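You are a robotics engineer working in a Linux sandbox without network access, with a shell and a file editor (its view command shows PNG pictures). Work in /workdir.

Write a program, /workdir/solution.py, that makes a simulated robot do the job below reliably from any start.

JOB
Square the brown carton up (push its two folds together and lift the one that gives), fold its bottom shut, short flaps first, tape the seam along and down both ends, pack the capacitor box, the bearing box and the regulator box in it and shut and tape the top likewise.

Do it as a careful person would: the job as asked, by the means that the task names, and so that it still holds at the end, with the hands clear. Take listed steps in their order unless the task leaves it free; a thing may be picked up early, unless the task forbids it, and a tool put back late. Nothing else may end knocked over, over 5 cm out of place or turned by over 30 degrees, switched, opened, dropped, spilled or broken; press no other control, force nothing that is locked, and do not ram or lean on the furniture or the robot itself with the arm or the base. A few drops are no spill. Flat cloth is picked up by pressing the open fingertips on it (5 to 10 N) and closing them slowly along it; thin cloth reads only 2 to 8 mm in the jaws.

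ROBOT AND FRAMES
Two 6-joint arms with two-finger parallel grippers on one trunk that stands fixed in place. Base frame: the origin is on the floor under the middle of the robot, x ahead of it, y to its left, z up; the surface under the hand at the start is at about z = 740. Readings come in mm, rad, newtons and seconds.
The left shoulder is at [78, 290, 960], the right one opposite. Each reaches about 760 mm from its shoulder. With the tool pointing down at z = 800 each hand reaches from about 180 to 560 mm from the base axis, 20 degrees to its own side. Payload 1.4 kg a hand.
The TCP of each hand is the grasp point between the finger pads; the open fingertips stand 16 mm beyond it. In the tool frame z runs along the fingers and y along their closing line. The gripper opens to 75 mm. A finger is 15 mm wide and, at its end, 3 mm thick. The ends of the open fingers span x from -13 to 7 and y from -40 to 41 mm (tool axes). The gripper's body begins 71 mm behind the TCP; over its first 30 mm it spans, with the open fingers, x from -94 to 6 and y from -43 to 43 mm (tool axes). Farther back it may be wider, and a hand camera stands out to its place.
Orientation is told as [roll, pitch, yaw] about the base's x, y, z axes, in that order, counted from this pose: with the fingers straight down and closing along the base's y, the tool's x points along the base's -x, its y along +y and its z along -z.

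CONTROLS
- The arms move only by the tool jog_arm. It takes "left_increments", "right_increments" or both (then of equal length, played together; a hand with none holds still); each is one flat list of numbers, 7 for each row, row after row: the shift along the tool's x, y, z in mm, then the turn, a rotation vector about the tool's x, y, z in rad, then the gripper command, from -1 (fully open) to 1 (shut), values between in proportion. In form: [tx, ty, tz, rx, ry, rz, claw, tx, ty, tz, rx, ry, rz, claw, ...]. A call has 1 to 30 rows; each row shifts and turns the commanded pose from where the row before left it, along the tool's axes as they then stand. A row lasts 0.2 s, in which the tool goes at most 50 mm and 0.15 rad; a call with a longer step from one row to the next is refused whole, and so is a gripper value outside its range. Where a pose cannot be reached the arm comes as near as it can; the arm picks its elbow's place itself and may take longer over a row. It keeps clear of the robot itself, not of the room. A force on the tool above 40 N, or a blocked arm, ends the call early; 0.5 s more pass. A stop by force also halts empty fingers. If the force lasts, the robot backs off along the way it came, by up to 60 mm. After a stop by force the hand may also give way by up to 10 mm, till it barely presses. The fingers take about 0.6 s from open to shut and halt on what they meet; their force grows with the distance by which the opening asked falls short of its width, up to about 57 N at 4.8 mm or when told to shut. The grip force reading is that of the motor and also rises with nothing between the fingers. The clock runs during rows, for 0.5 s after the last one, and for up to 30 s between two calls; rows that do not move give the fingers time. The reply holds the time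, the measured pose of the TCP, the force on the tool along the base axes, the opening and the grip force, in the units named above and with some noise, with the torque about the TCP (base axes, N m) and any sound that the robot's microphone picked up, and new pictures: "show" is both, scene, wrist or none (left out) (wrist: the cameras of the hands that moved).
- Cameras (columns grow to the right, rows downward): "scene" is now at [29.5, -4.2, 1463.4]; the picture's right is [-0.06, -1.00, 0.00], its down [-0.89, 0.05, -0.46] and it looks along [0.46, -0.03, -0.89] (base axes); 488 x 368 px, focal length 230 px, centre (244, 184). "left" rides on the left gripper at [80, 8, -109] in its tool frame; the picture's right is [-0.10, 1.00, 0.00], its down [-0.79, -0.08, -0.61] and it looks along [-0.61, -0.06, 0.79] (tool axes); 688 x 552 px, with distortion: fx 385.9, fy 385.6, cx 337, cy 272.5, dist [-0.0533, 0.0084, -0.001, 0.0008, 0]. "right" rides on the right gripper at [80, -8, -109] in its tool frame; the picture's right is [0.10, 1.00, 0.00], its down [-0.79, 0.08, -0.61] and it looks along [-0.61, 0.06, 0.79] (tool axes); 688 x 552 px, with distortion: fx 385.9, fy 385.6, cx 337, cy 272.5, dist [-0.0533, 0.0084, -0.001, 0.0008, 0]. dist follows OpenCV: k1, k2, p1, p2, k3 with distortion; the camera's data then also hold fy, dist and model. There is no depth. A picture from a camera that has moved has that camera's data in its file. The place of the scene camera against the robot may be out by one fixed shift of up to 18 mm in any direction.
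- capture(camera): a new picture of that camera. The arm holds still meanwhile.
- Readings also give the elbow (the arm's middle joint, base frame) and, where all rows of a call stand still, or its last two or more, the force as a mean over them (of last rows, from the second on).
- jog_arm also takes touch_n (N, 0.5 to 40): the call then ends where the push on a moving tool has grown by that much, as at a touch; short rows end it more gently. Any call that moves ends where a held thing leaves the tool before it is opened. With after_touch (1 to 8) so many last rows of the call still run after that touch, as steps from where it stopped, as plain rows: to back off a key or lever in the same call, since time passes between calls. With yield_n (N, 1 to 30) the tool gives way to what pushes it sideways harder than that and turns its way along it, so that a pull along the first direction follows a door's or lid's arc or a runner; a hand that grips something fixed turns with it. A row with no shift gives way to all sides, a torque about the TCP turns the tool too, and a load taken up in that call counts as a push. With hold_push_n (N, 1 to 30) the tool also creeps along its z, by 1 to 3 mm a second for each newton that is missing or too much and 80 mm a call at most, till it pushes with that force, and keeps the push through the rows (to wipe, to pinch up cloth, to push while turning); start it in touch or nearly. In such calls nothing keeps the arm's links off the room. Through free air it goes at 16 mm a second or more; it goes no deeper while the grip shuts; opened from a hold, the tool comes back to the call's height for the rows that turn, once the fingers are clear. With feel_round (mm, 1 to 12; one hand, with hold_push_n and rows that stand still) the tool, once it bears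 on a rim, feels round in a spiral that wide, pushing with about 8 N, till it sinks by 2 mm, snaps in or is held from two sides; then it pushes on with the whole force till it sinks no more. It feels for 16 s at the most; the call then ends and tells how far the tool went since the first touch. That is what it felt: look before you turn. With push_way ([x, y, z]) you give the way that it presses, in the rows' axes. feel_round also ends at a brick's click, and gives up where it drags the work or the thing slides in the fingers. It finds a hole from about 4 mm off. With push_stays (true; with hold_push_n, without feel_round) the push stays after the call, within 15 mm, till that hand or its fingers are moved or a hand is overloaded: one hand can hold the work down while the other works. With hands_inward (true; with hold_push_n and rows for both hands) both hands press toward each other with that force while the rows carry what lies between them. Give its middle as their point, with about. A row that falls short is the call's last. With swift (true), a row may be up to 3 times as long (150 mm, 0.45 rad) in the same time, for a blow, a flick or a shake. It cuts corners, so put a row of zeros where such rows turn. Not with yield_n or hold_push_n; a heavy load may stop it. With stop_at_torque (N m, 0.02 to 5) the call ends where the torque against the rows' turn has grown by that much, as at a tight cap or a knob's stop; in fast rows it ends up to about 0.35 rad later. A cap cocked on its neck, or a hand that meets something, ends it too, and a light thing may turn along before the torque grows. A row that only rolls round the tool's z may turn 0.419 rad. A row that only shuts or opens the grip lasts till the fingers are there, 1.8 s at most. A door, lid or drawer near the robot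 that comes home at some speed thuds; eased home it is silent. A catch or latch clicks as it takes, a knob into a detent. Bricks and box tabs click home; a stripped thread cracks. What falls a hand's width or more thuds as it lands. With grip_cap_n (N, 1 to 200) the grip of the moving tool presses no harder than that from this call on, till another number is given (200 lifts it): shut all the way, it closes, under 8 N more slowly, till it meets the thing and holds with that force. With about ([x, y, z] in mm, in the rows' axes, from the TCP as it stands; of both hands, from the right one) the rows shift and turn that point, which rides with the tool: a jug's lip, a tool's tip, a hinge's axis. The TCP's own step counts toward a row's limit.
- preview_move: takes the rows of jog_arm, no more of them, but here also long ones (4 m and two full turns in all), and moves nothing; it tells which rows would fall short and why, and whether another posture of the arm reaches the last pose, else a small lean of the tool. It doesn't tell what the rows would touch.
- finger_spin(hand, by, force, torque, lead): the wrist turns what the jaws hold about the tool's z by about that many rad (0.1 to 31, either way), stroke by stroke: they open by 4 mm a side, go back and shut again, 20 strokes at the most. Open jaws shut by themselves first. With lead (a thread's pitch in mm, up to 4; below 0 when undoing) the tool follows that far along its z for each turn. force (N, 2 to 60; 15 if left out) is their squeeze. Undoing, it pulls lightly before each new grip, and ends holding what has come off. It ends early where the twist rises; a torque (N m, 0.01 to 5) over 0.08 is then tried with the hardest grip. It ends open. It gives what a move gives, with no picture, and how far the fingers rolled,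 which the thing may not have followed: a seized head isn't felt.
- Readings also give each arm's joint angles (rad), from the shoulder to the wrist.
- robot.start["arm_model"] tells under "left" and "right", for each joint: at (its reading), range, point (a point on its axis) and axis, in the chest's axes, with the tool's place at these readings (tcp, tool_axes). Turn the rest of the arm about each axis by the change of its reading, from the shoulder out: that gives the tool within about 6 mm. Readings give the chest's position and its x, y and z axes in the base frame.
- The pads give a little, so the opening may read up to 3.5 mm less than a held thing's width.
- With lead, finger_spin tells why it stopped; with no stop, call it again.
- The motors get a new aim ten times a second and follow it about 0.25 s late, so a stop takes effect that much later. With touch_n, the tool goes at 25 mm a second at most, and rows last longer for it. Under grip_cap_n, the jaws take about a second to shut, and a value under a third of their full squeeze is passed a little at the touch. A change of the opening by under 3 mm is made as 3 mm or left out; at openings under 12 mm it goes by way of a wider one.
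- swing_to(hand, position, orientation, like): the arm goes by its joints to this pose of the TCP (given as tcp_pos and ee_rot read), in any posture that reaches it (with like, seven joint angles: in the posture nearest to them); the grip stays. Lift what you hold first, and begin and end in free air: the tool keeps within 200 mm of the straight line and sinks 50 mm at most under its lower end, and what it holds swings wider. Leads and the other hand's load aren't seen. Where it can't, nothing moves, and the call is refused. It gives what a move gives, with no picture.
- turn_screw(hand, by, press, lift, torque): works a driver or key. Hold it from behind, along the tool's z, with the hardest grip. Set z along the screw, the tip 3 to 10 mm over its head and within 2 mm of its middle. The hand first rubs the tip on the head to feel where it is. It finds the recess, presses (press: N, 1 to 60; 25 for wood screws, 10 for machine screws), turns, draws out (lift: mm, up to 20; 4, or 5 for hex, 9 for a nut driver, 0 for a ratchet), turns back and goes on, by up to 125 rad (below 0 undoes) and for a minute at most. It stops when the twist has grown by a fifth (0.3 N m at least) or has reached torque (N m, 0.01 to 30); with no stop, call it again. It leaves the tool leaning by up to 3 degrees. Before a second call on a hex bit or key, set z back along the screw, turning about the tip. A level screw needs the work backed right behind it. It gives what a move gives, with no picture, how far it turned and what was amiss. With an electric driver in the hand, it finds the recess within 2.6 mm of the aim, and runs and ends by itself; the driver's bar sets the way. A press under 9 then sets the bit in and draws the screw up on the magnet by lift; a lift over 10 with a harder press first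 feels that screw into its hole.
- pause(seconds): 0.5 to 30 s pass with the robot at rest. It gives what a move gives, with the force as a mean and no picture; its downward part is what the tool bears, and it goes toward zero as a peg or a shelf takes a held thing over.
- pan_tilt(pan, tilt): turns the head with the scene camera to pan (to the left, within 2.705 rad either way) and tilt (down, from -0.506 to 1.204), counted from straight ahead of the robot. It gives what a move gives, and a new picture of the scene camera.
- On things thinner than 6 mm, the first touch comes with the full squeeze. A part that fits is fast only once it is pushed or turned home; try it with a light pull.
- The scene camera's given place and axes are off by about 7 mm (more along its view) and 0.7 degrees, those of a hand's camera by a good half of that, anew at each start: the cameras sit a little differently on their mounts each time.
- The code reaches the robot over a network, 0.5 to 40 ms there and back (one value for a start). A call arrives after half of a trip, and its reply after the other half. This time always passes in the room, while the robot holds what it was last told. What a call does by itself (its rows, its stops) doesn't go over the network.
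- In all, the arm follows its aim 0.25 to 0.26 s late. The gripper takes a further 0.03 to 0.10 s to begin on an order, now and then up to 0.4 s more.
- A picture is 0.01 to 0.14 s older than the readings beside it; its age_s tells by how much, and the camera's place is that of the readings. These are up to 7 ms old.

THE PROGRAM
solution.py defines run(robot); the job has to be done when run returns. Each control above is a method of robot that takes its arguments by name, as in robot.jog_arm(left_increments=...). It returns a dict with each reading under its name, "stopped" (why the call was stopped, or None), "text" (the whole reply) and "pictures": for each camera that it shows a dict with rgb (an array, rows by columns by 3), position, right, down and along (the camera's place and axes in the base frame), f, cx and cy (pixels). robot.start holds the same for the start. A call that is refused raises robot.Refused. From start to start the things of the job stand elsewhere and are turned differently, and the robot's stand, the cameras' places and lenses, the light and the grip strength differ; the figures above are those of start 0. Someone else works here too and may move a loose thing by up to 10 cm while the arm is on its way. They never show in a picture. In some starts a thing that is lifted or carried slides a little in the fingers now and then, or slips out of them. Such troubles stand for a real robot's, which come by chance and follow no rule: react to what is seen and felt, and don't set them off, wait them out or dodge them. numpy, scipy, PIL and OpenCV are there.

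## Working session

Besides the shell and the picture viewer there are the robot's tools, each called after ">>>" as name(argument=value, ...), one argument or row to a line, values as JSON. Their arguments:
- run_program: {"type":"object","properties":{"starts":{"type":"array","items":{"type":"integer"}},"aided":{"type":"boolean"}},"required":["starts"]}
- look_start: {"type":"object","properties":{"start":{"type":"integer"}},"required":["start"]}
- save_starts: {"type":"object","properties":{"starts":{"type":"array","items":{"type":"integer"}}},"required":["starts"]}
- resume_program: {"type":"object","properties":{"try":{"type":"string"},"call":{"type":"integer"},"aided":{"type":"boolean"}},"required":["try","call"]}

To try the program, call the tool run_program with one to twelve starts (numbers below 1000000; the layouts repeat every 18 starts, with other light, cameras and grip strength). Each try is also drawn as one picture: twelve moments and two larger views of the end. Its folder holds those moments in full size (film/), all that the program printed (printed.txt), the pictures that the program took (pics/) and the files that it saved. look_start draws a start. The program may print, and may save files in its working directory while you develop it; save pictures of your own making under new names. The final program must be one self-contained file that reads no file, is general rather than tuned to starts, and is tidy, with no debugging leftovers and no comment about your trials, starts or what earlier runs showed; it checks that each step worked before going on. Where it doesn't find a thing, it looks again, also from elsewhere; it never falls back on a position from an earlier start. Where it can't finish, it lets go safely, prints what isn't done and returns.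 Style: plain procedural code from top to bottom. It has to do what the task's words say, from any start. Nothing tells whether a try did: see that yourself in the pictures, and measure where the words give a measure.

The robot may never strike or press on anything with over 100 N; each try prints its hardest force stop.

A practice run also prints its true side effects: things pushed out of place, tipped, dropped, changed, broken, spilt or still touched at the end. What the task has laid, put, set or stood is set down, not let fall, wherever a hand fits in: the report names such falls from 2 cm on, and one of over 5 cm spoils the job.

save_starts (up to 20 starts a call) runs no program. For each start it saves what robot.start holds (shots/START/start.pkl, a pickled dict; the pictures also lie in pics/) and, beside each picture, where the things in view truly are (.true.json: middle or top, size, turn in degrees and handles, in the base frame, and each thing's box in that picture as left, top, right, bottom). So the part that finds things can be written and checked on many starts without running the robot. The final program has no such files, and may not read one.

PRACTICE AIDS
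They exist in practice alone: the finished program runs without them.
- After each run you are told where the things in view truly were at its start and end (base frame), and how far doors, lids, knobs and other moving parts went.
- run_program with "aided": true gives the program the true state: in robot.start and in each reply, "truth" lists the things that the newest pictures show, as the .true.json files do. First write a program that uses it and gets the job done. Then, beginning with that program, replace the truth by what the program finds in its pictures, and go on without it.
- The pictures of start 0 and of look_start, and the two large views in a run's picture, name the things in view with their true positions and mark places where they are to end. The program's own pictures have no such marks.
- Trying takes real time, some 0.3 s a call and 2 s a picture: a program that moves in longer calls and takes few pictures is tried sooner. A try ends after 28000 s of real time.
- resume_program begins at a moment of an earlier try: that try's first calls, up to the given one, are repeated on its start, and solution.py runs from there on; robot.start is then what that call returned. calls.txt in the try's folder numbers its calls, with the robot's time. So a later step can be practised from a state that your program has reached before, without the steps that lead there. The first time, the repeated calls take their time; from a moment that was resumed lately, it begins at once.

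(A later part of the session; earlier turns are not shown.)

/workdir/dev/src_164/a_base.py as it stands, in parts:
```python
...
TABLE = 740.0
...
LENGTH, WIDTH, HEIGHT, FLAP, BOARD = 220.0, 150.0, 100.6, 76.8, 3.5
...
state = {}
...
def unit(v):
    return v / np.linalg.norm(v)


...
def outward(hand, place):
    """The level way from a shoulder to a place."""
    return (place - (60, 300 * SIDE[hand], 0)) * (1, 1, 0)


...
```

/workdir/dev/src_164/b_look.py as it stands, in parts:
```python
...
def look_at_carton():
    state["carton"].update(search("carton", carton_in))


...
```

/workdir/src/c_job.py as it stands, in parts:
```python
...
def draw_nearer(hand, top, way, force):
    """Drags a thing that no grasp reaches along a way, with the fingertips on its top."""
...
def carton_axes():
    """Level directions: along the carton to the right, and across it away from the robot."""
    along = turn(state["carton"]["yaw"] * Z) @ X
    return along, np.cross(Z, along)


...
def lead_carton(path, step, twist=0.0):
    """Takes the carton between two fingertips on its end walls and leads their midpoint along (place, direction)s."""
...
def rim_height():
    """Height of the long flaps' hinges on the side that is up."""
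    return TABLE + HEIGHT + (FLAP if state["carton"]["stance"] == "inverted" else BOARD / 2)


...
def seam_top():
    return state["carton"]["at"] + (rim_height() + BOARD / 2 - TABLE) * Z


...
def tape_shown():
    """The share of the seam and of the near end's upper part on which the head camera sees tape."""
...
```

```bash
cd /workdir/src; sed -n 150,345p c_job.py; sed -n 1065,1100p c_job.py; cat d_run.py
```

```text
def carton_axes():
    """Level directions: along the carton to the right, and across it away from the robot."""
    along = turn(state["carton"]["yaw"] * Z) @ X
    return along, np.cross(Z, along)


def poker(hand, point, along, lean, force=0 * Z):
    """The aim for shut fingers that lean along the carton and push with their tip at the point."""
    pose = point, axes(blend(-Z, along, lean), np.cross(along, Z))
    return loaded(hand, leaned_into_reach(hand, pose, force), force)


def at_folds(middle, along, spare, height, force=0.0, press=0.0):
    left, right = (middle + reach * along + height * Z for reach in (-LENGTH / 2 - spare, LENGTH / 2 + WIDTH + spare))
    return {"left": poker("left", left, along, 10, force * along - press * Z),
            "right": poker("right", right, along, 0, -force * along - press / 2 * Z)}


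def together(*stations):
    return {hand: [station[hand] for station in stations] for hand in stations[0]}


def slide_flat():
    """Takes the flat carton between two fingertips at its folds and slides it in front of the robot."""
    middle, (along, _) = state["carton"]["at"], carton_axes()
    goal = vec(432, -50, TABLE)
    move({hand: route(hand, pose) for hand, pose in at_folds(middle, along, 16, 70).items()}, opening=0)
    move(together(at_folds(middle, along, 16, 22)))
    confirm_carton()
    move(together(at_folds(middle, along, 16, -2, 0, 4)), step=7)
    move(together(*(at_folds(middle + t * (goal - middle), unit(along * (1 - t) - Y * t), 0, -2, 7, 4)
                    for t in (0, 0, 0.2, 0.4, 0.6, 0.8, 1))), step=15)
    lag = goal[0] - (pose_of("left")[0] + pose_of("right")[0])[0] / 2
    move(together(at_folds(goal + lag * X, -Y, 0, -2, 7, 4)), step=15)
    state["carton"].update(at=goal, yaw=-np.pi / 2)


def square_up():
    """Pushes the two folds together and lifts the right one over, past square, so that the creases keep."""
    look_at_carton()
    if state["carton"]["skew"] > rad(40):
        return
    slide_flat()
    along, stop, start = -Y, pose_of("left")[0], pose_of("right")[0]

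    def station(force, angle, lean, other=-15, spare=0):
        fold = start + WIDTH * (blend(along, Z, angle) - along) + (spare + state["opening"]["right"] / 2) * along
        return {"left": poker("left", stop, along, lean, force * along - 5 * Z),
                "right": poker("right", fold, along, other, force * unit(stop - fold) - 4 * (angle < 2) * Z)}

    def span_after(*stations):
        move(together(*(station(*numbers) for numbers in stations)), step=10, spin=0.07)
        note("span", np.linalg.norm(pose_of("left")[0] - pose_of("right")[0]) - gap_of("right") / 2)
        return np.linalg.norm(pose_of("left")[0] - pose_of("right")[0]) - gap_of("right") / 2

    # Leaning, with its outer fingertip on the table, the right hand has the inner one at the very crease.
    for opening in (13, 9, 16, 12, 6):
        move(together(station(0, 1, 10, -10, 3), station(0, 3, 10, -25, 14)), step=20)
        grip("right", opening)
        require(span_after((0, 1, 10, -25, 12), (6, 1, 10, -25)) > LENGTH + WIDTH - 25, "the folds were missed")
        flat = span_after((7, 22, 10, -25))
        span_after((24, 22, 10, -25))
        if span_after((8, 22, 12, -25), (8, 32, 18, -20)) < flat - 7:
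            break
        span_after((6, 1, 10, -25))
    else:
        require(False, "the folds did not give")

    # The fold is led straight toward the other one, or the fingertip would slide off the wall and between the flaps.
    along = unit((pose_of("right")[0] - pose_of("left")[0]) * (1, 1, 0))
    span_after((6, 38, 30), (4, 45, 40), (3, 60, 50), (2, 75, 62), *((3, angle, 62) for angle in (90, 105, 120, 132)))
    last = station(0, 68, 45, -10, 12)
    away = {"left": poker("left", stop - 40 * along + 70 * Z, along, 30),
            "right": poker("right", last["right"][0] + 50 * along + 40 * Z, along, 0)}
    move(together(station(0, 110, 62), station(0, 90, 62), station(0, 75, 55), last, away), step=20, spin=0.1)
    step_aside("left", "right")

    look_at_carton()
    require(state["carton"]["skew"] > rad(40), "the carton did not open")


def tip_carton(stance, goal, yaw):
    """Pinches the upper near flap of the lying carton and stands the carton on its far side."""
    carton, (along, across) = state["carton"], carton_axes()
    wall = WIDTH * blend(along, Z, np.degrees(carton["skew"]))
    start = carton["at"] + wall + 5 * Z - 89 * across
    R = axes(blend(across, -Z, 8), along)
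    move({"right": route("right", (start - 30 * across + 130 * Z, R))
          + [(start - 52 * across + height * Z, R) for height in (60, 10)]}, opening=75)
    confirm_carton()
    move({"right": [(start, R)]}, step=20)
    take_hold("right", "flap", BOARD)
    edge = carton["at"] + (HEIGHT / 2 + (FLAP if stance == "inverted" else BOARD / 2)) * across
    foot = goal - turn(-np.pi / 2 * along) @ wall / 2 - BOARD * across

    def tipped(angle, lag=0):
        way = min(angle / 70, 1)
        pivot = edge + way * (foot - edge) + (12 * np.sin(np.pi * way) + 6 * np.sin(2 * rad(angle))) * Z
        swing = turn(way * (yaw - carton["yaw"]) * Z)
        tip = pivot + turn(-rad(angle) * along) @ (start - edge)
        return goal + swing @ (tip - goal), swing @ turn(-rad(angle - lag) * along) @ R

    move({"right": [tipped(angle) for angle in (14, 28, 42, 56, 70)]}, step=25, spin=0.1)
    carton.update(stance=stance, at=goal, yaw=yaw)
    move({"right": [tipped(80, 4), tipped(90, 14)]}, step=12)
    note("tipped")
    grip("right", 60)
    move({"right": [shifted(tipped(90, 35), 80 * Z)]})
    step_aside("right")


def stand_up(stance, goal, yaw):
    carton = state["carton"]
    if carton["stance"] == "lying":
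        look_at_carton()
        if state["tipped before"] and not carton_near(TURNING_SITE, 35):
            slide_carton(TURNING_SITE)
        state["tipped before"] = True
        tip_carton(stance, goal, yaw)
    look_at_carton()
    if np.linalg.norm(carton["at"] - goal) > 55:
        carton["stance"] = "lying"
    require(carton["stance"] == stance, "the carton does not stand")


def lead_carton(path, step, twist=0.0):
    """Takes the carton between two fingertips on its end walls and leads their midpoint along (place, direction)s."""
    def station(middle, yaw, force, spare=0, rise=0):
        along, aims = turn(yaw * Z) @ X, {}
        for hand, side in SIDE.items():
            tip = middle - side * (LENGTH / 2 + BOARD + spare) * along + rise * Z
            aims[hand] = poker(hand, tip, turn(side * twist * Z) @ along, side * 38, side * force * along)
        return aims

    first, last = path[0], path[-1]
    over, beside = station(*first, 0, 45, 90), station(*first, 0, 25)
    move({hand: route(hand, over[hand], beside[hand]) for hand in SIDE}, opening=0)
    confirm_carton()
    move(together(station(*first, 0), station(*first, 8)), step=10)
    move(together(*(station(*numbers, 8) for numbers in path), station(*last, 0), station(*last, 0, 25)),
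         step=step, spin=0.1)
    move({hand: route(hand, station(*last, 0, 45, 90)[hand], aside(hand)) for hand in SIDE})


def slide_carton(site):
    look_at_carton()
    far_end = seam_top() + LENGTH / 2 * carton_axes()[0]
    if np.linalg.norm(outward("right", far_end)) > 550 and tape_shown() > 0.5:
        draw_nearer("right", seam_top(), 120 * unit(site["at"] - state["carton"]["at"]), 5)
        look_at_carton()
    at, yaw, skew, stance = (state["carton"][name] for name in ("at", "yaw", "skew", "stance"))
    up = (rim_height() - TABLE - 35) * (Z + (stance == "lying") * carton_axes()[0] / np.tan(skew))
    lead_carton([(at + way * (site["at"] - at) + up, yaw + way * (site["yaw"] - yaw)) for way in np.linspace(0, 1, 5)], 20)
    look_at_carton()
    require(carton_near(site, 25), "the carton did not come along")


def carton_near(site, limit):
    carton = state["carton"]
    return np.linalg.norm(carton["at"] - site["at"]) < limit and abs(carton["yaw"] - site["yaw"]) < limit / 150


# ---------------------------------------------------------------- flaps

def rim_height():
    """Height of the long flaps' hinges on the side that is up."""
    return TABLE + HEIGHT + (FLAP if state["carton"]["stance"] == "inverted" else BOARD / 2)


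def long_hinge(side):
    """Middle of the hinge of the far (side 1) or the near (side -1) long flap."""
    carton, (along, across) = state["carton"], carton_axes()
    wall = WIDTH * blend(along, across, np.degrees(carton["skew"]))
    return carton["at"] + side * (wall + BOARD * across) / 2 + (rim_height() - TABLE) * Z


def hold_near_flap(holder):
    """Pinches the near long flap and slides the carton to the work place by it. Returns the hand's pose."""
    def hold(hinge, toward):
        return hinge - HOLD_BACK * toward + 48 * Z, axes(toward - Z, -toward)

    look_at_carton()
    carton, toward = state["carton"], SIDE[holder] * carton_axes()[0]
    pinch = hold(long_hinge(-1), toward)
    move({holder: route(holder, shifted(pinch, 70 * Z - 30 * toward)) + [shifted(pinch, 55 * Z)]}, opening=55)
    confirm_carton()
    move({holder: [pinch]}, step=28)
    take_hold(holder, "long flap", BOARD)
    carton.update(at=WORK_PLACE, yaw=-np.pi / 2)
    pinch = hold(WORK_PLACE + (rim_height() - TABLE) * Z - (WIDTH + BOARD) / 2 * X, -SIDE[holder] * Y)
    move({holder: [pinch, loaded(holder, pinch, -4 * Z)]}, step=20)
    carton.update(carton_in(look("scene")) or {})
    return pinch


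def spread_far_flap(hand, hinge, R):
            note("!!", trouble, gap_of("left"), gap_of("right"))
            if not left:
                raise
            if step is not let_go:
                attempt(let_go)


def begin(robot):
    state.clear()
    state.update(robot=robot, reading={name: value for name, value in robot.start.items() if name != "pictures"})
    state.update(aim={hand: pose_of(hand) for hand in SIDE}, opening=dict.fromkeys(SIDE, 75.0))
    state.update(holding=set(), astray=set(), head=None, mounts={}, white={}, clutter=False)
    state.update({"packed": [], "maybe fallen": set(), "seam correction": 0, "push correction": 0, "faulty runs": 0})
    state["bare table"] = vec(*itertools.product(range(280, 570, 10), range(-620, 330, 10), [TABLE]))
    state["carton"] = dict(stance="lying", yaw=-np.pi / 2, skew=rad(2), floor=False, flaps=dict.fromkeys(SHUT, 0.0))


def give_up():
    """Leaves the hands empty and clear, and the tape gun where it was found."""
    try:
        attempt(let_go)
        if "right" in state["holding"]:
            attempt(rest_gun)
        if "gun home" in state:
            attempt(return_gun)
    except RuntimeError as trouble:
        print(f"Not everything could be put away: {trouble}.")


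def run(robot):
    begin(robot)
    for done, (_, step, *arguments) in enumerate(STEPS):
        try:
            attempt(step, *arguments)
        except RuntimeError as trouble:
            print(f"Stopped because {trouble}. Not done: {'; '.join(name for name, *_ in STEPS[done:])}.")
            give_up()
            return
    print("The carton is packed, shut and taped.")
```

```bash
cd /workdir; diff dev/src_164/c_job.py src/c_job.py; ls dev | grep -i "final\|src_"
```

```text
216a217,219
> 
>     # The fold is led straight toward the other one, or the fingertip would slide off the wall and between the flaps.
>     along = unit((pose_of("right")[0] - pose_of("left")[0]) * (1, 1, 0))
262c265
<         if carton["floor"] and not carton_near(TURNING_SITE, 35):
---
>         if state["tipped before"] and not carton_near(TURNING_SITE, 35):
263a267
>         state["tipped before"] = True
292,294c296,302
<     at, yaw = state["carton"]["at"], state["carton"]["yaw"]
<     lead_carton([(at + way * (site["at"] - at) + (rim_height() - TABLE - 35) * Z, yaw + way * (site["yaw"] - yaw))
<                  for way in np.linspace(0, 1, 5)], 20)
---
>     far_end = seam_top() + LENGTH / 2 * carton_axes()[0]
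>     if np.linalg.norm(outward("right", far_end)) > 550 and tape_shown() > 0.5:
>         draw_nearer("right", seam_top(), 120 * unit(site["at"] - state["carton"]["at"]), 5)
>         look_at_carton()
>     at, yaw, skew, stance = (state["carton"][name] for name in ("at", "yaw", "skew", "stance"))
>     up = (rim_height() - TABLE - 35) * (Z + (stance == "lying") * carton_axes()[0] / np.tan(skew))
>     lead_carton([(at + way * (site["at"] - at) + up, yaw + way * (site["yaw"] - yaw)) for way in np.linspace(0, 1, 5)], 20)
444c452
<     if np.linalg.norm(turn_between(pinch(82)[1], pose_of("left")[1])) > rad(10):
---
>     if np.linalg.norm(turn_between(pinch(82)[1], pose_of("left")[1])) > rad(10) or gap_of("left") > BOARD + 1:
465c473
<     depth, radius = PINCH_DEPTH, 58
---
>     depth, radius = PINCH_DEPTH, 52
472c480
<             depth, radius = depth - 6, 48
---
>             depth, radius = depth - 6, 46
826,829c834,837
<     start, _, level = roller_at()
<     for place in np.arange(start - 8, -170, -8):
<         heard += roll((place, level, 54, 0, 7))
<         if roller_at()[2] < level - 11:
---
>     levels = [roller_at()[2]]
>     for place in np.arange(roller_at()[0] - 8, -170, -8):
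>         heard += roll((place, levels[0], 54, 0, 7))
>         if roller_at()[2] < levels[0] - 11:
831,833c839,845
<     wall = roller_at()[0] + 3
<     require(-175 < wall < -95, "the near end wall was missed")
<     heard += roll((wall - 2, level - 16, 57, 0, 0), (wall - 2, level - 29, 60, 0, 0))
---
>         levels.append(roller_at()[2])
>     require(-178 < roller_at()[0] < -98, "the near end wall was missed")
>     return heard + roll_down_wall(roller_at()[0] + 1, np.median(levels[-3:]))
> 
> 
> def roll_down_wall(beside, level):
>     heard = roll((beside, level - 16, 57, 0, 0), (beside, level - 31, 60, 0, 0))
835,836c847,859
<     for depth, push in ((29, 3), (31, 7), (44, 7)):
<         heard += roll((roller_at()[0] + 2, level - depth, 60, push, 0))
---
> 
>     # A roller that comes in too high lodges on the wall's top edge. It then backs off and comes in lower.
>     steering = state["steering"]
>     for depth in (31, 39, 47):
>         heard += roll((roller_at()[0] + 2, level - depth, 60, 3, 0))
>         landed = roller_at()[2] < level - 21
>         if landed:
>             break
>         state["steering"] = steering
>         heard += roll((roller_at()[0] - 12, level - depth - 8, 60, 0, 0))
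>     require(landed, "the roller does not come down the near end wall")
>     for depth in (33, 44):
>         heard += roll((roller_at()[0] + 2, level - depth, 60, 7, 0))
final_125.py
final_131.py
final_133.py
final_136.py
final_139.py
final_153.py
final_158.py
final_160.py
final_164.py
src_072
src_073
src_077
src_086
src_092
src_095
src_110
src_118
src_119
src_124
src_131
src_133
src_136
src_139
src_153
src_158
src_160
src_164
```

```bash
cd /workdir/src; ./sub c_job.py <<'EOF'
    state.update({"packed": [], "maybe fallen": set(), "seam correction": 0, "push correction": 0, "faulty runs": 0})
===>
    state.update({"packed": [], "maybe fallen": set(), "tipped before": False})
    state.update({"seam correction": 0, "push correction": 0, "faulty runs": 0})
EOF
./sub c_job.py <<'EOF'
    far_end = seam_top() + LENGTH / 2 * carton_axes()[0]
    if np.linalg.norm(outward("right", far_end)) > 550 and tape_shown() > 0.5:
        draw_nearer("right", seam_top(), 120 * unit(site["at"] - state["carton"]["at"]), 5)
        look_at_carton()
    at, yaw, skew, stance = (state["carton"][name] for name in ("at", "yaw", "skew", "stance"))
    up = (rim_height() - TABLE - 35) * (Z + (stance == "lying") * carton_axes()[0] / np.tan(skew))
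    lead_carton([(at + way * (site["at"] - at) + up, yaw + way * (site["yaw"] - yaw)) for way in np.linspace(0, 1, 5)], 20)
===>
    lying, far_end = state["carton"]["stance"] == "lying", seam_top() + LENGTH / 2 * carton_axes()[0]
    if not lying and np.linalg.norm(outward("right", far_end)) > 550 and tape_shown() > 0.5:
        draw_nearer("right", seam_top(), 120 * unit(site["at"] - state["carton"]["at"]), 5)
        look_at_carton()
    at, yaw, skew = (state["carton"][name] for name in ("at", "yaw", "skew"))
    up = (rim_height() - TABLE - 35) * (Z + lying * carton_axes()[0] / np.tan(skew))
    lead_carton([(at + way * (site["at"] - at) + up, yaw + way * (site["yaw"] - yaw))
                 for way in np.linspace(0, 1, 5)], 20)
EOF
awk 'length>120{print FILENAME": "FNR}' *.py; grep -n "slide_carton\|tape_shown\|def draw_nearer" c_job.py; cat mk; cat ../dev/drift.py
```

```text
c_job.py: 510
devwrap.py: 24
devwrap.py: 43
devwrap.py: 120
devwrap.py: 128
devwrap.py: 143
devwrap.py: 148
devwrap.py: 149
devwrap.py: 155
devwrap.py: 195
dry.py: 23
dry.py: 34
dry.py: 58
dry.py: 60
dry.py: 65
dry.py: 67
dry.py: 69
dry.py: 71
ft.py: 9
util.py: 2
util.py: 4
vt.py: 13
vt.py: 25
vt.py: 27
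vt.py: 30
vt.py: 38
50:def draw_nearer(hand, top, way, force):
266:            slide_carton(TURNING_SITE)
294:def slide_carton(site):
297:    if not lying and np.linalg.norm(outward("right", far_end)) > 550 and tape_shown() > 0.5:
469:        slide_carton(FAR_CREASE_SITE)
873:def tape_shown():
898:        slide_carton(TAPE_SITE)
912:    taped = tape_shown() == 1 and cut and "snap" not in heard
923:    if tape_shown() > 0.5:
928:        require(tape_shown() < 0.5, "the carton did not turn over")
996:        slide_carton(PACKING_SITE)
1022:            (f"slide the carton back after the {side}", slide_carton, TURNING_SITE)]
#!/bin/bash
# ./mk [count] [run call]...
cd /workdir/src
C=${1:-99}; shift; R=""
while [ -n "$1" ]; do n=${1/./_start}; R="$R('$n',$2),"; shift 2; done
(cat a_base.py b_look.py c_job.py devwrap.py $EXTRA; echo "RESUME=[$R]; COUNT=$C") > ../solution.py
[ -z "$NODRY" ] && python3 dry.py $V
exec(open('/workdir/src/util.py').read())
D=[];N=[]
for pat in sys.argv[1:]:
  for f in sorted(glob.glob(f'/workdir/runs/{pat}_start*/log.txt')):
    T=open(f).read()
    if '== square the' not in T or '== stand the carton bottom' not in T: continue
    n=int(re.search(r'(\d+) == stand the carton bottom',T)[1]); name=f.split('/')[3].replace('_start','.'); rows=[]
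    try:
      for k,kind,extra in states(name):
        if k>n: break
        if kind=='jog_arm' and DEV['step'].startswith('square') and true_carton():
            c,C,th=true_carton(); r,l=pose_of('right')[0],pose_of('left')[0]
            rows.append((np.degrees(th),(r-c)@C[:,1],(l-c)@C[:,1],np.degrees(np.arctan2(C[1,0],C[0,0]))+90,np.degrees(np.arctan2(*(r-l)[1::-1]))+90,r[0],l[0],gap_of('right'),r[2]))
    except Exception as ex: print(name,repr(ex)); continue
    R=np.array(rows)
    if not len(R): continue
    i=R[:,0].argmax(); s=max(j for j in range(i) if R[j,7]<2 and R[j,8]<750 and R[j+1,7]<2)
    D.append([R[s,1],R[s,3],R[s,4],R[s,5],R[i-1,1],R[i-1,2],R[i-1,3],R[i-1,4],R[i-1,5],R[i-1,6],R[i,1],R[i,2],R[i,3],R[i,5],R[i,6],R[i,0]]);N.append(name)
D=np.array(D); names='s.tip s.yaw s.read s.rx g.tip g.left g.yaw g.read g.rx g.lx e.tip e.left e.yaw e.rx e.lx e.w'.split()
print(len(D))
for n,c in zip(names,D.T): print(n.ljust(7),np.percentile(c,[0,10,50,90,100]),'sd %.1f corr with e.tip %.2f'%(c.std(),np.corrcoef(c,D[:,10])[0,1]))
print([(N[i],round(D[i,10])) for i in np.argsort(-D[:,10])[:6]])
if len(D)>20:
    A=np.c_[D[:,7],np.ones(len(D))]; w=np.linalg.lstsq(A,D[:,10],rcond=None)[0]; print('e.tip ~ g.read',w,(D[:,10]-A@w).std())
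```

```bash
cd /workdir/src; sed -n 510p c_job.py; sed -n 1012,1045p c_job.py; NODRY=1 ./mk 3; python3 -c "import ast;ast.parse(open('/workdir/solution.py').read())"; tail -1 ../solution.py
```

```text
    note("at handle", (pose_of("right")[0] - path[0][0]).round(), np.degrees(turn_between(path[0][1], pose_of("right")[1])).round())

# ---------------------------------------------------------------- the job

def shutting(side):
    return [(f"fold the short flaps of the {side}", fold_short_flaps),
            (f"take the tape gun for the {side}", take_gun),
            (f"fold the far long flap of the {side}", crease_long_flap, "far"),
            (f"fold the near long flap of the {side}", crease_long_flap, "near"),
            (f"tape the {side}", tape_seam),
            (f"lay the tape gun down after the {side}", rest_gun),
            (f"slide the carton back after the {side}", slide_carton, TURNING_SITE)]


STEPS = [("find the things", survey),
         ("clear the work place", clear_work_place),
         ("square the carton up", square_up),
         ("stand the carton bottom up", stand_up, "inverted", WORK_PLACE - 110 * Y, -np.pi / 2),
         *shutting("bottom"),
         ("lay the carton on its side", lay_on_side),
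         ("stand the carton upright", stand_up, "upright", WORK_PLACE, PACK_YAW),
         *((f"pack the {name}", pack_box, name) for name in PACKING_SIDE),
         *shutting("top"),
         ("put the tape gun back", return_gun)]


def let_go():
    """Takes the load off the arms and draws them clear. A box is set down; the tape gun stays in the hand."""
    for hand, thing in (("right", "gun in hand"), ("left", "box in hand")):
        if gap_of(hand) < 1 or thing not in state:
            state.pop(thing, None)
            state["holding"].discard(hand)
    if "right" in state["holding"]:
        move({"right": [carrying_gun(shifted(pose_of("right"), height * Z)) for height in (0, 50)]})
        withdraw_gun()
RESUME=[]; COUNT=3
```

```bash
cd /workdir/src; NODRY=1 ./mk 4; tail -1 ../solution.py
```

```text
RESUME=[]; COUNT=4
```

>>> run_program(
  starts=[304,142,88,124,92,303,298,299,300,301,302,206],
  aided=true,
)

```text
start 304: the program ran to its end; ended at 149 s after 96 calls; force stops 0; side effects: none; picture: runs/175_start304/film.png
truly, at the start (base frame, mm): brown carton middle [375.0, -67.0, 742.0], turned -87.0 degrees; capacitor box middle [365.0, 196.0, 758.0], turned -130.0 degrees; brown carton inside top [330.0, -69.0, 818.0], turned -87.0 degrees; bearing box middle [471.0, 190.0, 754.0], turned 100.0 degrees; regulator box middle [423.0, 92.0, 762.0], turned 172.0 degrees; brown carton left bottom flap middle [288.0, -36.0, 748.0], turned to 0.0 degrees (shut 90.0, open 0.0); brown carton front bottom flap middle [286.0, -72.0, 742.0], turned to 0.0 degrees (shut 90.0, open 0.0); brown carton left wall middle [373.0, -32.0, 748.0], turned to 2.0 degrees (shut 90.0, open 0.0); brown carton back bottom flap middle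 [293.0, -221.0, 751.0], turned to 0.0 degrees (shut 90.0, open 0.0); brown carton back wall middle [382.0, -217.0, 751.0], turned to 178.0 degrees (shut 90.0, open 0.0); brown carton left top flap middle [458.0, -28.0, 748.0], turned to 0.0 degrees (shut 90.0, open 0.0); brown carton front top flap middle [463.0, -63.0, 742.0], turned to 0.0 degrees (shut 90.0, open 0.0); brown carton back top flap middle [471.0, -213.0, 751.0], turned to 0.0 degrees (shut 90.0, open 0.0); red tape gun middle [374.0, -470.0, 769.0], turned 10.0 degrees; carton leaflet middle [748.0, -53.0, 873.0], turned -87.0 degrees
truly, at the end (base frame, mm): brown carton middle [287.0, -108.0, 866.0], turned -86.0 degrees; capacitor box middle [288.0, 279.0, 758.0], turned 177.0 degrees; brown carton inside top [363.0, -102.0, 911.0], turned -86.0 degrees; bearing box middle [284.0, 397.0, 754.0], turned 177.0 degrees; regulator box middle [386.0, 324.0, 762.0], turned 178.0 degrees; red tape gun middle [374.0, -470.0, 769.0], turned 10.0 degrees; brown carton right bottom flap middle [367.0, -242.0, 951.0], turned to -0.0 degrees (shut 90.0, open 0.0); brown carton right wall middle [368.0, -242.0, 866.0], turned to 68.5 degrees (shut 90.0, open 0.0); brown carton left bottom flap middle [353.0, -19.0, 951.0], turned to -0.0 degrees (shut 90.0, open 0.0); brown carton front bottom flap middle [287.0, -108.0, 955.0], turned to 1.2 degrees (shut 90.0, open 0.0); brown carton back bottom flap middle [433.0, -152.0, 955.0], turned to 1.1 degrees (shut 90.0, open 0.0); brown carton left wall middle [353.0, -19.0, 866.0], turned to 68.5 degrees (shut 90.0, open 0.0)
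truly, parts that move: brown carton left bottom flap turns from 90 (shut) to 0 (open) degrees: 0 at the start, 0 to 0 on the way, -0 at the end; brown carton front bottom flap turns from 90 (shut) to 0 (open) degrees: 0 at the start, 0 to 2 on the way, 1.2 at the end; brown carton left wall turns from 90 (shut) to 0 (open) degrees: 2 at the start, 2 to 135 on the way, 68.5 at the end; brown carton back bottom flap turns from 90 (shut) to 0 (open) degrees: 0 at the start, -4.5 to 5.9 on the way, 1.1 at the end; brown carton back wall turns from 90 (shut) to 0 (open) degrees: 178 at the start, 45 to 178 on the way, 111.5 at the end; brown carton left top flap turns from 90 (shut) to 0 (open) degrees: 0 at the start, 0 to 3.5 on the way, 1 at the end; brown carton front top flap turns from 90 (shut) to 0 (open) degrees: 0 at the start, 0 to 1.9 on the way, 0.4 at the end; brown carton back top flap turns from 90 (shut) to 0 (open) degrees: 0 at the start, -0.9 to 0 on the way, -0.3 at the end

start 142: the program ran to its end; ended at 145 s after 94 calls; force stops 0; side effects: none; picture: runs/175_start142/film.png
truly, at the start (base frame, mm): brown carton middle [375.0, -67.0, 742.0], turned -87.0 degrees; capacitor box middle [365.0, 196.0, 758.0], turned -130.0 degrees; brown carton inside top [330.0, -69.0, 818.0], turned -87.0 degrees; bearing box middle [471.0, 190.0, 754.0], turned 100.0 degrees; regulator box middle [423.0, 92.0, 762.0], turned 172.0 degrees; brown carton front bottom flap middle [286.0, -72.0, 742.0], turned to 0.0 degrees (shut 90.0, open 0.0); brown carton left bottom flap middle [288.0, -36.0, 748.0], turned to 0.0 degrees (shut 90.0, open 0.0); brown carton left wall middle [373.0, -32.0, 748.0], turned to 2.0 degrees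 (shut 90.0, open 0.0); brown carton back bottom flap middle [293.0, -221.0, 751.0], turned to 0.0 degrees (shut 90.0, open 0.0); brown carton back wall middle [382.0, -217.0, 751.0], turned to 178.0 degrees (shut 90.0, open 0.0); brown carton left top flap middle [458.0, -28.0, 748.0], turned to 0.0 degrees (shut 90.0, open 0.0); brown carton front top flap middle [463.0, -63.0, 742.0], turned to 0.0 degrees (shut 90.0, open 0.0); brown carton back top flap middle [471.0, -213.0, 751.0], turned to 0.0 degrees (shut 90.0, open 0.0); red tape gun middle [374.0, -470.0, 769.0], turned 10.0 degrees; carton leaflet middle [748.0, -53.0, 873.0], turned -87.0 degrees
truly, at the end (base frame, mm): brown carton middle [287.0, -109.0, 866.0], turned -86.0 degrees; capacitor box middle [289.0, 281.0, 758.0], turned 177.0 degrees; brown carton inside top [363.0, -104.0, 911.0], turned -86.0 degrees; bearing box middle [287.0, 397.0, 754.0], turned 177.0 degrees; regulator box middle [389.0, 324.0, 762.0], turned 178.0 degrees; red tape gun middle [374.0, -470.0, 769.0], turned 10.0 degrees; brown carton right bottom flap middle [367.0, -242.0, 951.0], turned to -0.0 degrees (shut 90.0, open 0.0); brown carton right wall middle [368.0, -242.0, 866.0], turned to 69.5 degrees (shut 90.0, open 0.0); brown carton left bottom flap middle [354.0, -19.0, 951.0], turned to -0.0 degrees (shut 90.0, open 0.0); brown carton front bottom flap middle [288.0, -109.0, 955.0], turned to 1.2 degrees (shut 90.0, open 0.0); brown carton back bottom flap middle [433.0, -152.0, 955.0], turned to 1.2 degrees (shut 90.0, open 0.0); brown carton left wall middle [354.0, -19.0, 866.0], turned to 69.5 degrees (shut 90.0, open 0.0)
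truly, parts that move: brown carton front bottom flap turns from 90 (shut) to 0 (open) degrees: 0 at the start, 0 to 1.7 on the way, 1.2 at the end; brown carton left bottom flap turns from 90 (shut) to 0 (open) degrees: 0 at the start, 0 to 0 on the way, -0 at the end; brown carton left wall turns from 90 (shut) to 0 (open) degrees: 2 at the start, 2 to 135 on the way, 69.5 at the end; brown carton back bottom flap turns from 90 (shut) to 0 (open) degrees: 0 at the start, -4.7 to 5.9 on the way, 1.2 at the end; brown carton back wall turns from 90 (shut) to 0 (open) degrees: 178 at the start, 45 to 178 on the way, 110.5 at the end; brown carton left top flap turns from 90 (shut) to 0 (open) degrees: 0 at the start, 0 to 3.9 on the way, 1 at the end; brown carton front top flap turns from 90 (shut) to 0 (open) degrees: 0 at the start, 0 to 1.8 on the way, 0.4 at the end; brown carton back top flap turns from 90 (shut) to 0 (open) degrees: 0 at the start, -1.2 to 0.1 on the way, 0.1 at the end

start 88: the program ran to its end; ended at 113 s after 75 calls; force stops 0; side effects: none; picture: runs/175_start88/film.png
truly, at the start (base frame, mm): brown carton middle [375.0, -67.0, 742.0], turned -87.0 degrees; capacitor box middle [365.0, 196.0, 758.0], turned -130.0 degrees; brown carton inside top [330.0, -69.0, 818.0], turned -87.0 degrees; bearing box middle [471.0, 190.0, 754.0], turned 100.0 degrees; regulator box middle [423.0, 92.0, 762.0], turned 172.0 degrees; brown carton front bottom flap middle [286.0, -72.0, 742.0], turned to 0.0 degrees (shut 90.0, open 0.0); brown carton left bottom flap middle [288.0, -36.0, 748.0], turned to 0.0 degrees (shut 90.0, open 0.0); brown carton left wall middle [373.0, -32.0, 748.0], turned to 2.0 degrees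 (shut 90.0, open 0.0); brown carton back bottom flap middle [293.0, -221.0, 751.0], turned to 0.0 degrees (shut 90.0, open 0.0); brown carton back wall middle [382.0, -217.0, 751.0], turned to 178.0 degrees (shut 90.0, open 0.0); brown carton front top flap middle [463.0, -63.0, 742.0], turned to 0.0 degrees (shut 90.0, open 0.0); brown carton left top flap middle [458.0, -28.0, 748.0], turned to 0.0 degrees (shut 90.0, open 0.0); brown carton back top flap middle [471.0, -213.0, 751.0], turned to 0.0 degrees (shut 90.0, open 0.0); red tape gun middle [374.0, -470.0, 769.0], turned 10.0 degrees
truly, at the end (base frame, mm): brown carton middle [290.0, -104.0, 866.0], turned -91.0 degrees; capacitor box middle [286.0, 281.0, 758.0], turned 178.0 degrees; brown carton inside top [367.0, -105.0, 911.0], turned -91.0 degrees; bearing box middle [281.0, 394.0, 754.0], turned 176.0 degrees; regulator box middle [384.0, 327.0, 762.0], turned 179.0 degrees; red tape gun middle [374.0, -470.0, 769.0], turned 10.0 degrees; brown carton right bottom flap middle [361.0, -241.0, 951.0], turned to -0.0 degrees (shut 90.0, open 0.0); brown carton right wall middle [361.0, -241.0, 866.0], turned to 71.0 degrees (shut 90.0, open 0.0); brown carton left bottom flap middle [365.0, -18.0, 951.0], turned to -0.0 degrees (shut 90.0, open 0.0); brown carton front bottom flap middle [291.0, -104.0, 955.0], turned to 1.2 degrees (shut 90.0, open 0.0); brown carton back bottom flap middle [435.0, -154.0, 955.0], turned to 1.2 degrees (shut 90.0, open 0.0); brown carton left wall middle [365.0, -18.0, 866.0], turned to 71.0 degrees (shut 90.0, open 0.0)
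truly, parts that move: brown carton front bottom flap turns from 90 (shut) to 0 (open) degrees: 0 at the start, 0 to 2 on the way, 1.2 at the end; brown carton left bottom flap turns from 90 (shut) to 0 (open) degrees: 0 at the start, 0 to 0 on the way, -0 at the end; brown carton left wall turns from 90 (shut) to 0 (open) degrees: 2 at the start, 2 to 135 on the way, 71 at the end; brown carton back bottom flap turns from 90 (shut) to 0 (open) degrees: 0 at the start, -4.7 to 5.2 on the way, 1.2 at the end; brown carton back wall turns from 90 (shut) to 0 (open) degrees: 178 at the start, 45 to 178 on the way, 109 at the end; brown carton front top flap turns from 90 (shut) to 0 (open) degrees: 0 at the start, 0 to 2.1 on the way, 1 at the end; brown carton left top flap turns from 90 (shut) to 0 (open) degrees: 0 at the start, 0 to 3.8 on the way, 1 at the end; brown carton back top flap turns from 90 (shut) to 0 (open) degrees: 0 at the start, -1 to 0 on the way, -0.9 at the end

start 124: the program ran to its end; ended at 171 s after 116 calls; force stops 0; side effects: none; picture: runs/175_start124/film.png
truly, at the start (base frame, mm): brown carton middle [375.0, -67.0, 742.0], turned -87.0 degrees; capacitor box middle [365.0, 196.0, 758.0], turned -130.0 degrees; brown carton inside top [330.0, -69.0, 818.0], turned -87.0 degrees; bearing box middle [471.0, 190.0, 754.0], turned 100.0 degrees; regulator box middle [423.0, 92.0, 762.0], turned 172.0 degrees; brown carton front bottom flap middle [286.0, -72.0, 742.0], turned to 0.0 degrees (shut 90.0, open 0.0); brown carton left bottom flap middle [288.0, -36.0, 748.0], turned to 0.0 degrees (shut 90.0, open 0.0); brown carton left wall middle [373.0, -32.0, 748.0], turned to 2.0 degrees (shut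 90.0, open 0.0); brown carton back bottom flap middle [293.0, -221.0, 751.0], turned to 0.0 degrees (shut 90.0, open 0.0); brown carton back wall middle [382.0, -217.0, 751.0], turned to 178.0 degrees (shut 90.0, open 0.0); brown carton front top flap middle [463.0, -63.0, 742.0], turned to 0.0 degrees (shut 90.0, open 0.0); brown carton left top flap middle [458.0, -28.0, 748.0], turned to 0.0 degrees (shut 90.0, open 0.0); brown carton back top flap middle [471.0, -213.0, 751.0], turned to 0.0 degrees (shut 90.0, open 0.0); red tape gun middle [374.0, -470.0, 769.0], turned 10.0 degrees
truly, at the end (base frame, mm): brown carton middle [287.0, -113.0, 866.0], turned -85.0 degrees; capacitor box middle [281.0, 281.0, 758.0], turned 178.0 degrees; brown carton inside top [364.0, -107.0, 911.0], turned -85.0 degrees; bearing box middle [283.0, 397.0, 754.0], turned 177.0 degrees; regulator box middle [383.0, 323.0, 762.0], turned 178.0 degrees; red tape gun middle [374.0, -470.0, 769.0], turned 10.0 degrees; brown carton right bottom flap middle [369.0, -244.0, 951.0], turned to -0.0 degrees (shut 90.0, open 0.0); brown carton right wall middle [370.0, -245.0, 866.0], turned to 69.7 degrees (shut 90.0, open 0.0); brown carton right top flap middle [370.0, -244.0, 782.0], turned to 1.4 degrees (shut 90.0, open 0.0); brown carton left bottom flap middle [353.0, -22.0, 951.0], turned to -0.0 degrees (shut 90.0, open 0.0); brown carton front bottom flap middle [288.0, -113.0, 955.0], turned to 1.2 degrees (shut 90.0, open 0.0); brown carton back bottom flap middle [434.0, -153.0, 955.0], turned to 1.1 degrees (shut 90.0, open 0.0); brown carton left wall middle [353.0, -22.0, 866.0], turned to 69.7 degrees (shut 90.0, open 0.0)
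truly, parts that move: brown carton front bottom flap turns from 90 (shut) to 0 (open) degrees: 0 at the start, 0 to 1.3 on the way, 1.2 at the end; brown carton left bottom flap turns from 90 (shut) to 0 (open) degrees: 0 at the start, 0 to 0 on the way, -0 at the end; brown carton left wall turns from 90 (shut) to 0 (open) degrees: 2 at the start, 2 to 135 on the way, 69.7 at the end; brown carton back bottom flap turns from 90 (shut) to 0 (open) degrees: 0 at the start, -4.4 to 5.5 on the way, 1.1 at the end; brown carton back wall turns from 90 (shut) to 0 (open) degrees: 178 at the start, 45 to 178 on the way, 110.3 at the end; brown carton front top flap turns from 90 (shut) to 0 (open) degrees: 0 at the start, 0 to 1.9 on the way, 1.1 at the end; brown carton left top flap turns from 90 (shut) to 0 (open) degrees: 0 at the start, 0 to 4.4 on the way, 1 at the end; brown carton back top flap turns from 90 (shut) to 0 (open) degrees: 0 at the start, -1.5 to 0 on the way, -1.2 at the end

start 92: the program ran to its end; ended at 144 s after 95 calls; force stops 0; side effects: none; picture: runs/175_start92/film.png
truly, at the start (base frame, mm): brown carton middle [472.0, -201.0, 742.0], turned -88.0 degrees; capacitor box middle [511.0, -22.0, 758.0], turned 82.0 degrees; brown carton inside top [428.0, -202.0, 818.0], turned -88.0 degrees; bearing box middle [266.0, 55.0, 754.0], turned 83.0 degrees; regulator box middle [365.0, -45.0, 762.0], turned -175.0 degrees; brown carton front bottom flap middle [384.0, -203.0, 742.0], turned to 0.0 degrees (shut 90.0, open 0.0); brown carton back bottom flap middle [388.0, -353.0, 751.0], turned to 0.0 degrees (shut 90.0, open 0.0); brown carton left bottom flap middle [387.0, -168.0, 748.0], turned to 0.0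 degrees (shut 90.0, open 0.0); brown carton back wall middle [476.0, -351.0, 751.0], turned to 178.0 degrees (shut 90.0, open 0.0); brown carton left wall middle [471.0, -166.0, 748.0], turned to 2.0 degrees (shut 90.0, open 0.0); brown carton left top flap middle [556.0, -163.0, 748.0], turned to 0.0 degrees (shut 90.0, open 0.0); brown carton front top flap middle [561.0, -198.0, 742.0], turned to 0.0 degrees (shut 90.0, open 0.0); brown carton back top flap middle [565.0, -348.0, 751.0], turned to 0.0 degrees (shut 90.0, open 0.0); red tape gun middle [415.0, -621.0, 769.0], turned 24.0 degrees
truly, at the end (base frame, mm): brown carton middle [287.0, -110.0, 866.0], turned -87.0 degrees; capacitor box middle [390.0, 341.0, 758.0], turned -3.0 degrees; brown carton inside top [363.0, -105.0, 911.0], turned -87.0 degrees; bearing box middle [285.0, 283.0, 754.0], turned 178.0 degrees; regulator box middle [479.0, 284.0, 762.0], turned 179.0 degrees; brown carton right bottom flap middle [366.0, -243.0, 951.0], turned to 0.1 degrees (shut 90.0, open 0.0); red tape gun middle [415.0, -621.0, 769.0], turned 24.0 degrees; brown carton right wall middle [366.0, -244.0, 866.0], turned to 69.4 degrees (shut 90.0, open 0.0); brown carton left bottom flap middle [355.0, -20.0, 951.0], turned to 0.0 degrees (shut 90.0, open 0.0); brown carton front bottom flap middle [288.0, -110.0, 955.0], turned to 1.2 degrees (shut 90.0, open 0.0); brown carton left wall middle [355.0, -20.0, 866.0], turned to 69.4 degrees (shut 90.0, open 0.0); brown carton back bottom flap middle [433.0, -154.0, 955.0], turned to 1.1 degrees (shut 90.0, open 0.0)
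truly, parts that move: brown carton front bottom flap turns from 90 (shut) to 0 (open) degrees: 0 at the start, 0 to 1.5 on the way, 1.2 at the end; brown carton back bottom flap turns from 90 (shut) to 0 (open) degrees: 0 at the start, -4.8 to 6.3 on the way, 1.1 at the end; brown carton left bottom flap turns from 90 (shut) to 0 (open) degrees: 0 at the start, 0 to 0 on the way, 0 at the end; brown carton back wall turns from 90 (shut) to 0 (open) degrees: 178 at the start, 45 to 178 on the way, 110.6 at the end; brown carton left wall turns from 90 (shut) to 0 (open) degrees: 2 at the start, 2 to 135 on the way, 69.4 at the end; brown carton left top flap turns from 90 (shut) to 0 (open) degrees: 0 at the start, 0 to 3.4 on the way, 1.3 at the end; brown carton front top flap turns from 90 (shut) to 0 (open) degrees: 0 at the start, 0 to 1.4 on the way, 0.6 at the end; brown carton back top flap turns from 90 (shut) to 0 (open) degrees: 0 at the start, -0.8 to 2.1 on the way, 1.4 at the end

start 303: the program ran to its end; ended at 119 s after 75 calls; force stops 0; side effects: none; picture: runs/175_start303/film.png
truly, at the start (base frame, mm): brown carton middle [350.0, 5.0, 742.0], turned -85.0 degrees; capacitor box middle [532.0, 264.0, 758.0], turned 0.0 degrees; brown carton inside top [306.0, 2.0, 818.0], turned -85.0 degrees; bearing box middle [614.0, 100.0, 754.0], turned 90.0 degrees; regulator box middle [438.0, 223.0, 762.0], turned 109.0 degrees; brown carton back bottom flap middle [274.0, -151.0, 751.0], turned to 0.0 degrees (shut 90.0, open 0.0); brown carton front bottom flap middle [262.0, -2.0, 742.0], turned to 0.0 degrees (shut 90.0, open 0.0); brown carton left bottom flap middle [263.0, 33.0, 748.0], turned to 0.0 degrees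 (shut 90.0, open 0.0); brown carton back wall middle [362.0, -144.0, 751.0], turned to 178.0 degrees (shut 90.0, open 0.0); brown carton left wall middle [348.0, 40.0, 748.0], turned to 2.0 degrees (shut 90.0, open 0.0); brown carton left top flap middle [432.0, 47.0, 748.0], turned to 0.0 degrees (shut 90.0, open 0.0); brown carton back top flap middle [451.0, -137.0, 751.0], turned to 0.0 degrees (shut 90.0, open 0.0); brown carton front top flap middle [439.0, 12.0, 742.0], turned to 0.0 degrees (shut 90.0, open 0.0)
truly, at the end (base frame, mm): brown carton middle [291.0, -103.0, 866.0], turned -93.0 degrees; capacitor box middle [297.0, 283.0, 758.0], turned -4.0 degrees; brown carton inside top [368.0, -107.0, 911.0], turned -93.0 degrees; bearing box middle [384.0, 313.0, 754.0], turned 175.0 degrees; regulator box middle [300.0, 389.0, 762.0], turned 176.0 degrees; brown carton right bottom flap middle [358.0, -239.0, 951.0], turned to -0.0 degrees (shut 90.0, open 0.0); brown carton right wall middle [358.0, -239.0, 866.0], turned to 73.5 degrees (shut 90.0, open 0.0); red tape gun middle [520.0, -490.0, 769.0], turned 32.0 degrees; brown carton left bottom flap middle [370.0, -16.0, 951.0], turned to 0.0 degrees (shut 90.0, open 0.0); brown carton front bottom flap middle [291.0, -103.0, 955.0], turned to 0.3 degrees (shut 90.0, open 0.0); brown carton back bottom flap middle [436.0, -152.0, 955.0], turned to 1.3 degrees (shut 90.0, open 0.0); brown carton left wall middle [370.0, -16.0, 866.0], turned to 73.5 degrees (shut 90.0, open 0.0); brown carton back wall middle [436.0, -152.0, 866.0], turned to 106.5 degrees (shut 90.0, open 0.0)
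truly, parts that move: brown carton back bottom flap turns from 90 (shut) to 0 (open) degrees: 0 at the start, -5.6 to 4.5 on the way, 1.3 at the end; brown carton front bottom flap turns from 90 (shut) to 0 (open) degrees: 0 at the start, 0 to 0.3 on the way, 0.3 at the end; brown carton left bottom flap turns from 90 (shut) to 0 (open) degrees: 0 at the start, 0 to 0 on the way, 0 at the end; brown carton back wall turns from 90 (shut) to 0 (open) degrees: 178 at the start, 45 to 178 on the way, 106.5 at the end; brown carton left wall turns from 90 (shut) to 0 (open) degrees: 2 at the start, 2 to 135 on the way, 73.5 at the end; brown carton left top flap turns from 90 (shut) to 0 (open) degrees: 0 at the start, 0 to 2.6 on the way, 1.3 at the end; brown carton back top flap turns from 90 (shut) to 0 (open) degrees: 0 at the start, -0.2 to 0 on the way, -0.2 at the end; brown carton front top flap turns from 90 (shut) to 0 (open) degrees: 0 at the start, 0 to 0 on the way, 0 at the end

start 298: the program ran to its end; ended at 117 s after 75 calls; force stops 0; side effects: none; picture: runs/175_start298/film.png
truly, at the start (base frame, mm): brown carton middle [290.0, -125.0, 742.0], turned -90.0 degrees; capacitor box middle [424.0, 26.0, 758.0], turned -12.0 degrees; brown carton inside top [245.0, -125.0, 818.0], turned -90.0 degrees; bearing box middle [283.0, 155.0, 754.0], turned -90.0 degrees; regulator box middle [427.0, 170.0, 762.0], turned -36.0 degrees; brown carton left wall middle [290.0, -90.0, 748.0], turned to 2.0 degrees (shut 90.0, open 0.0); brown carton back wall middle [290.0, -275.0, 751.0], turned to 178.0 degrees (shut 90.0, open 0.0); brown carton front bottom flap middle [201.0, -125.0, 742.0], turned to 0.0 degrees (shut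 90.0, open 0.0); brown carton left bottom flap middle [205.0, -90.0, 748.0], turned to 0.0 degrees (shut 90.0, open 0.0); brown carton back bottom flap middle [201.0, -275.0, 751.0], turned to 0.0 degrees (shut 90.0, open 0.0); brown carton front top flap middle [379.0, -125.0, 742.0], turned to 0.0 degrees (shut 90.0, open 0.0); brown carton left top flap middle [375.0, -90.0, 748.0], turned to 0.0 degrees (shut 90.0, open 0.0); brown carton back top flap middle [379.0, -275.0, 751.0], turned to 0.0 degrees (shut 90.0, open 0.0); carton leaflet middle [669.0, -200.0, 873.0], turned -90.0 degrees
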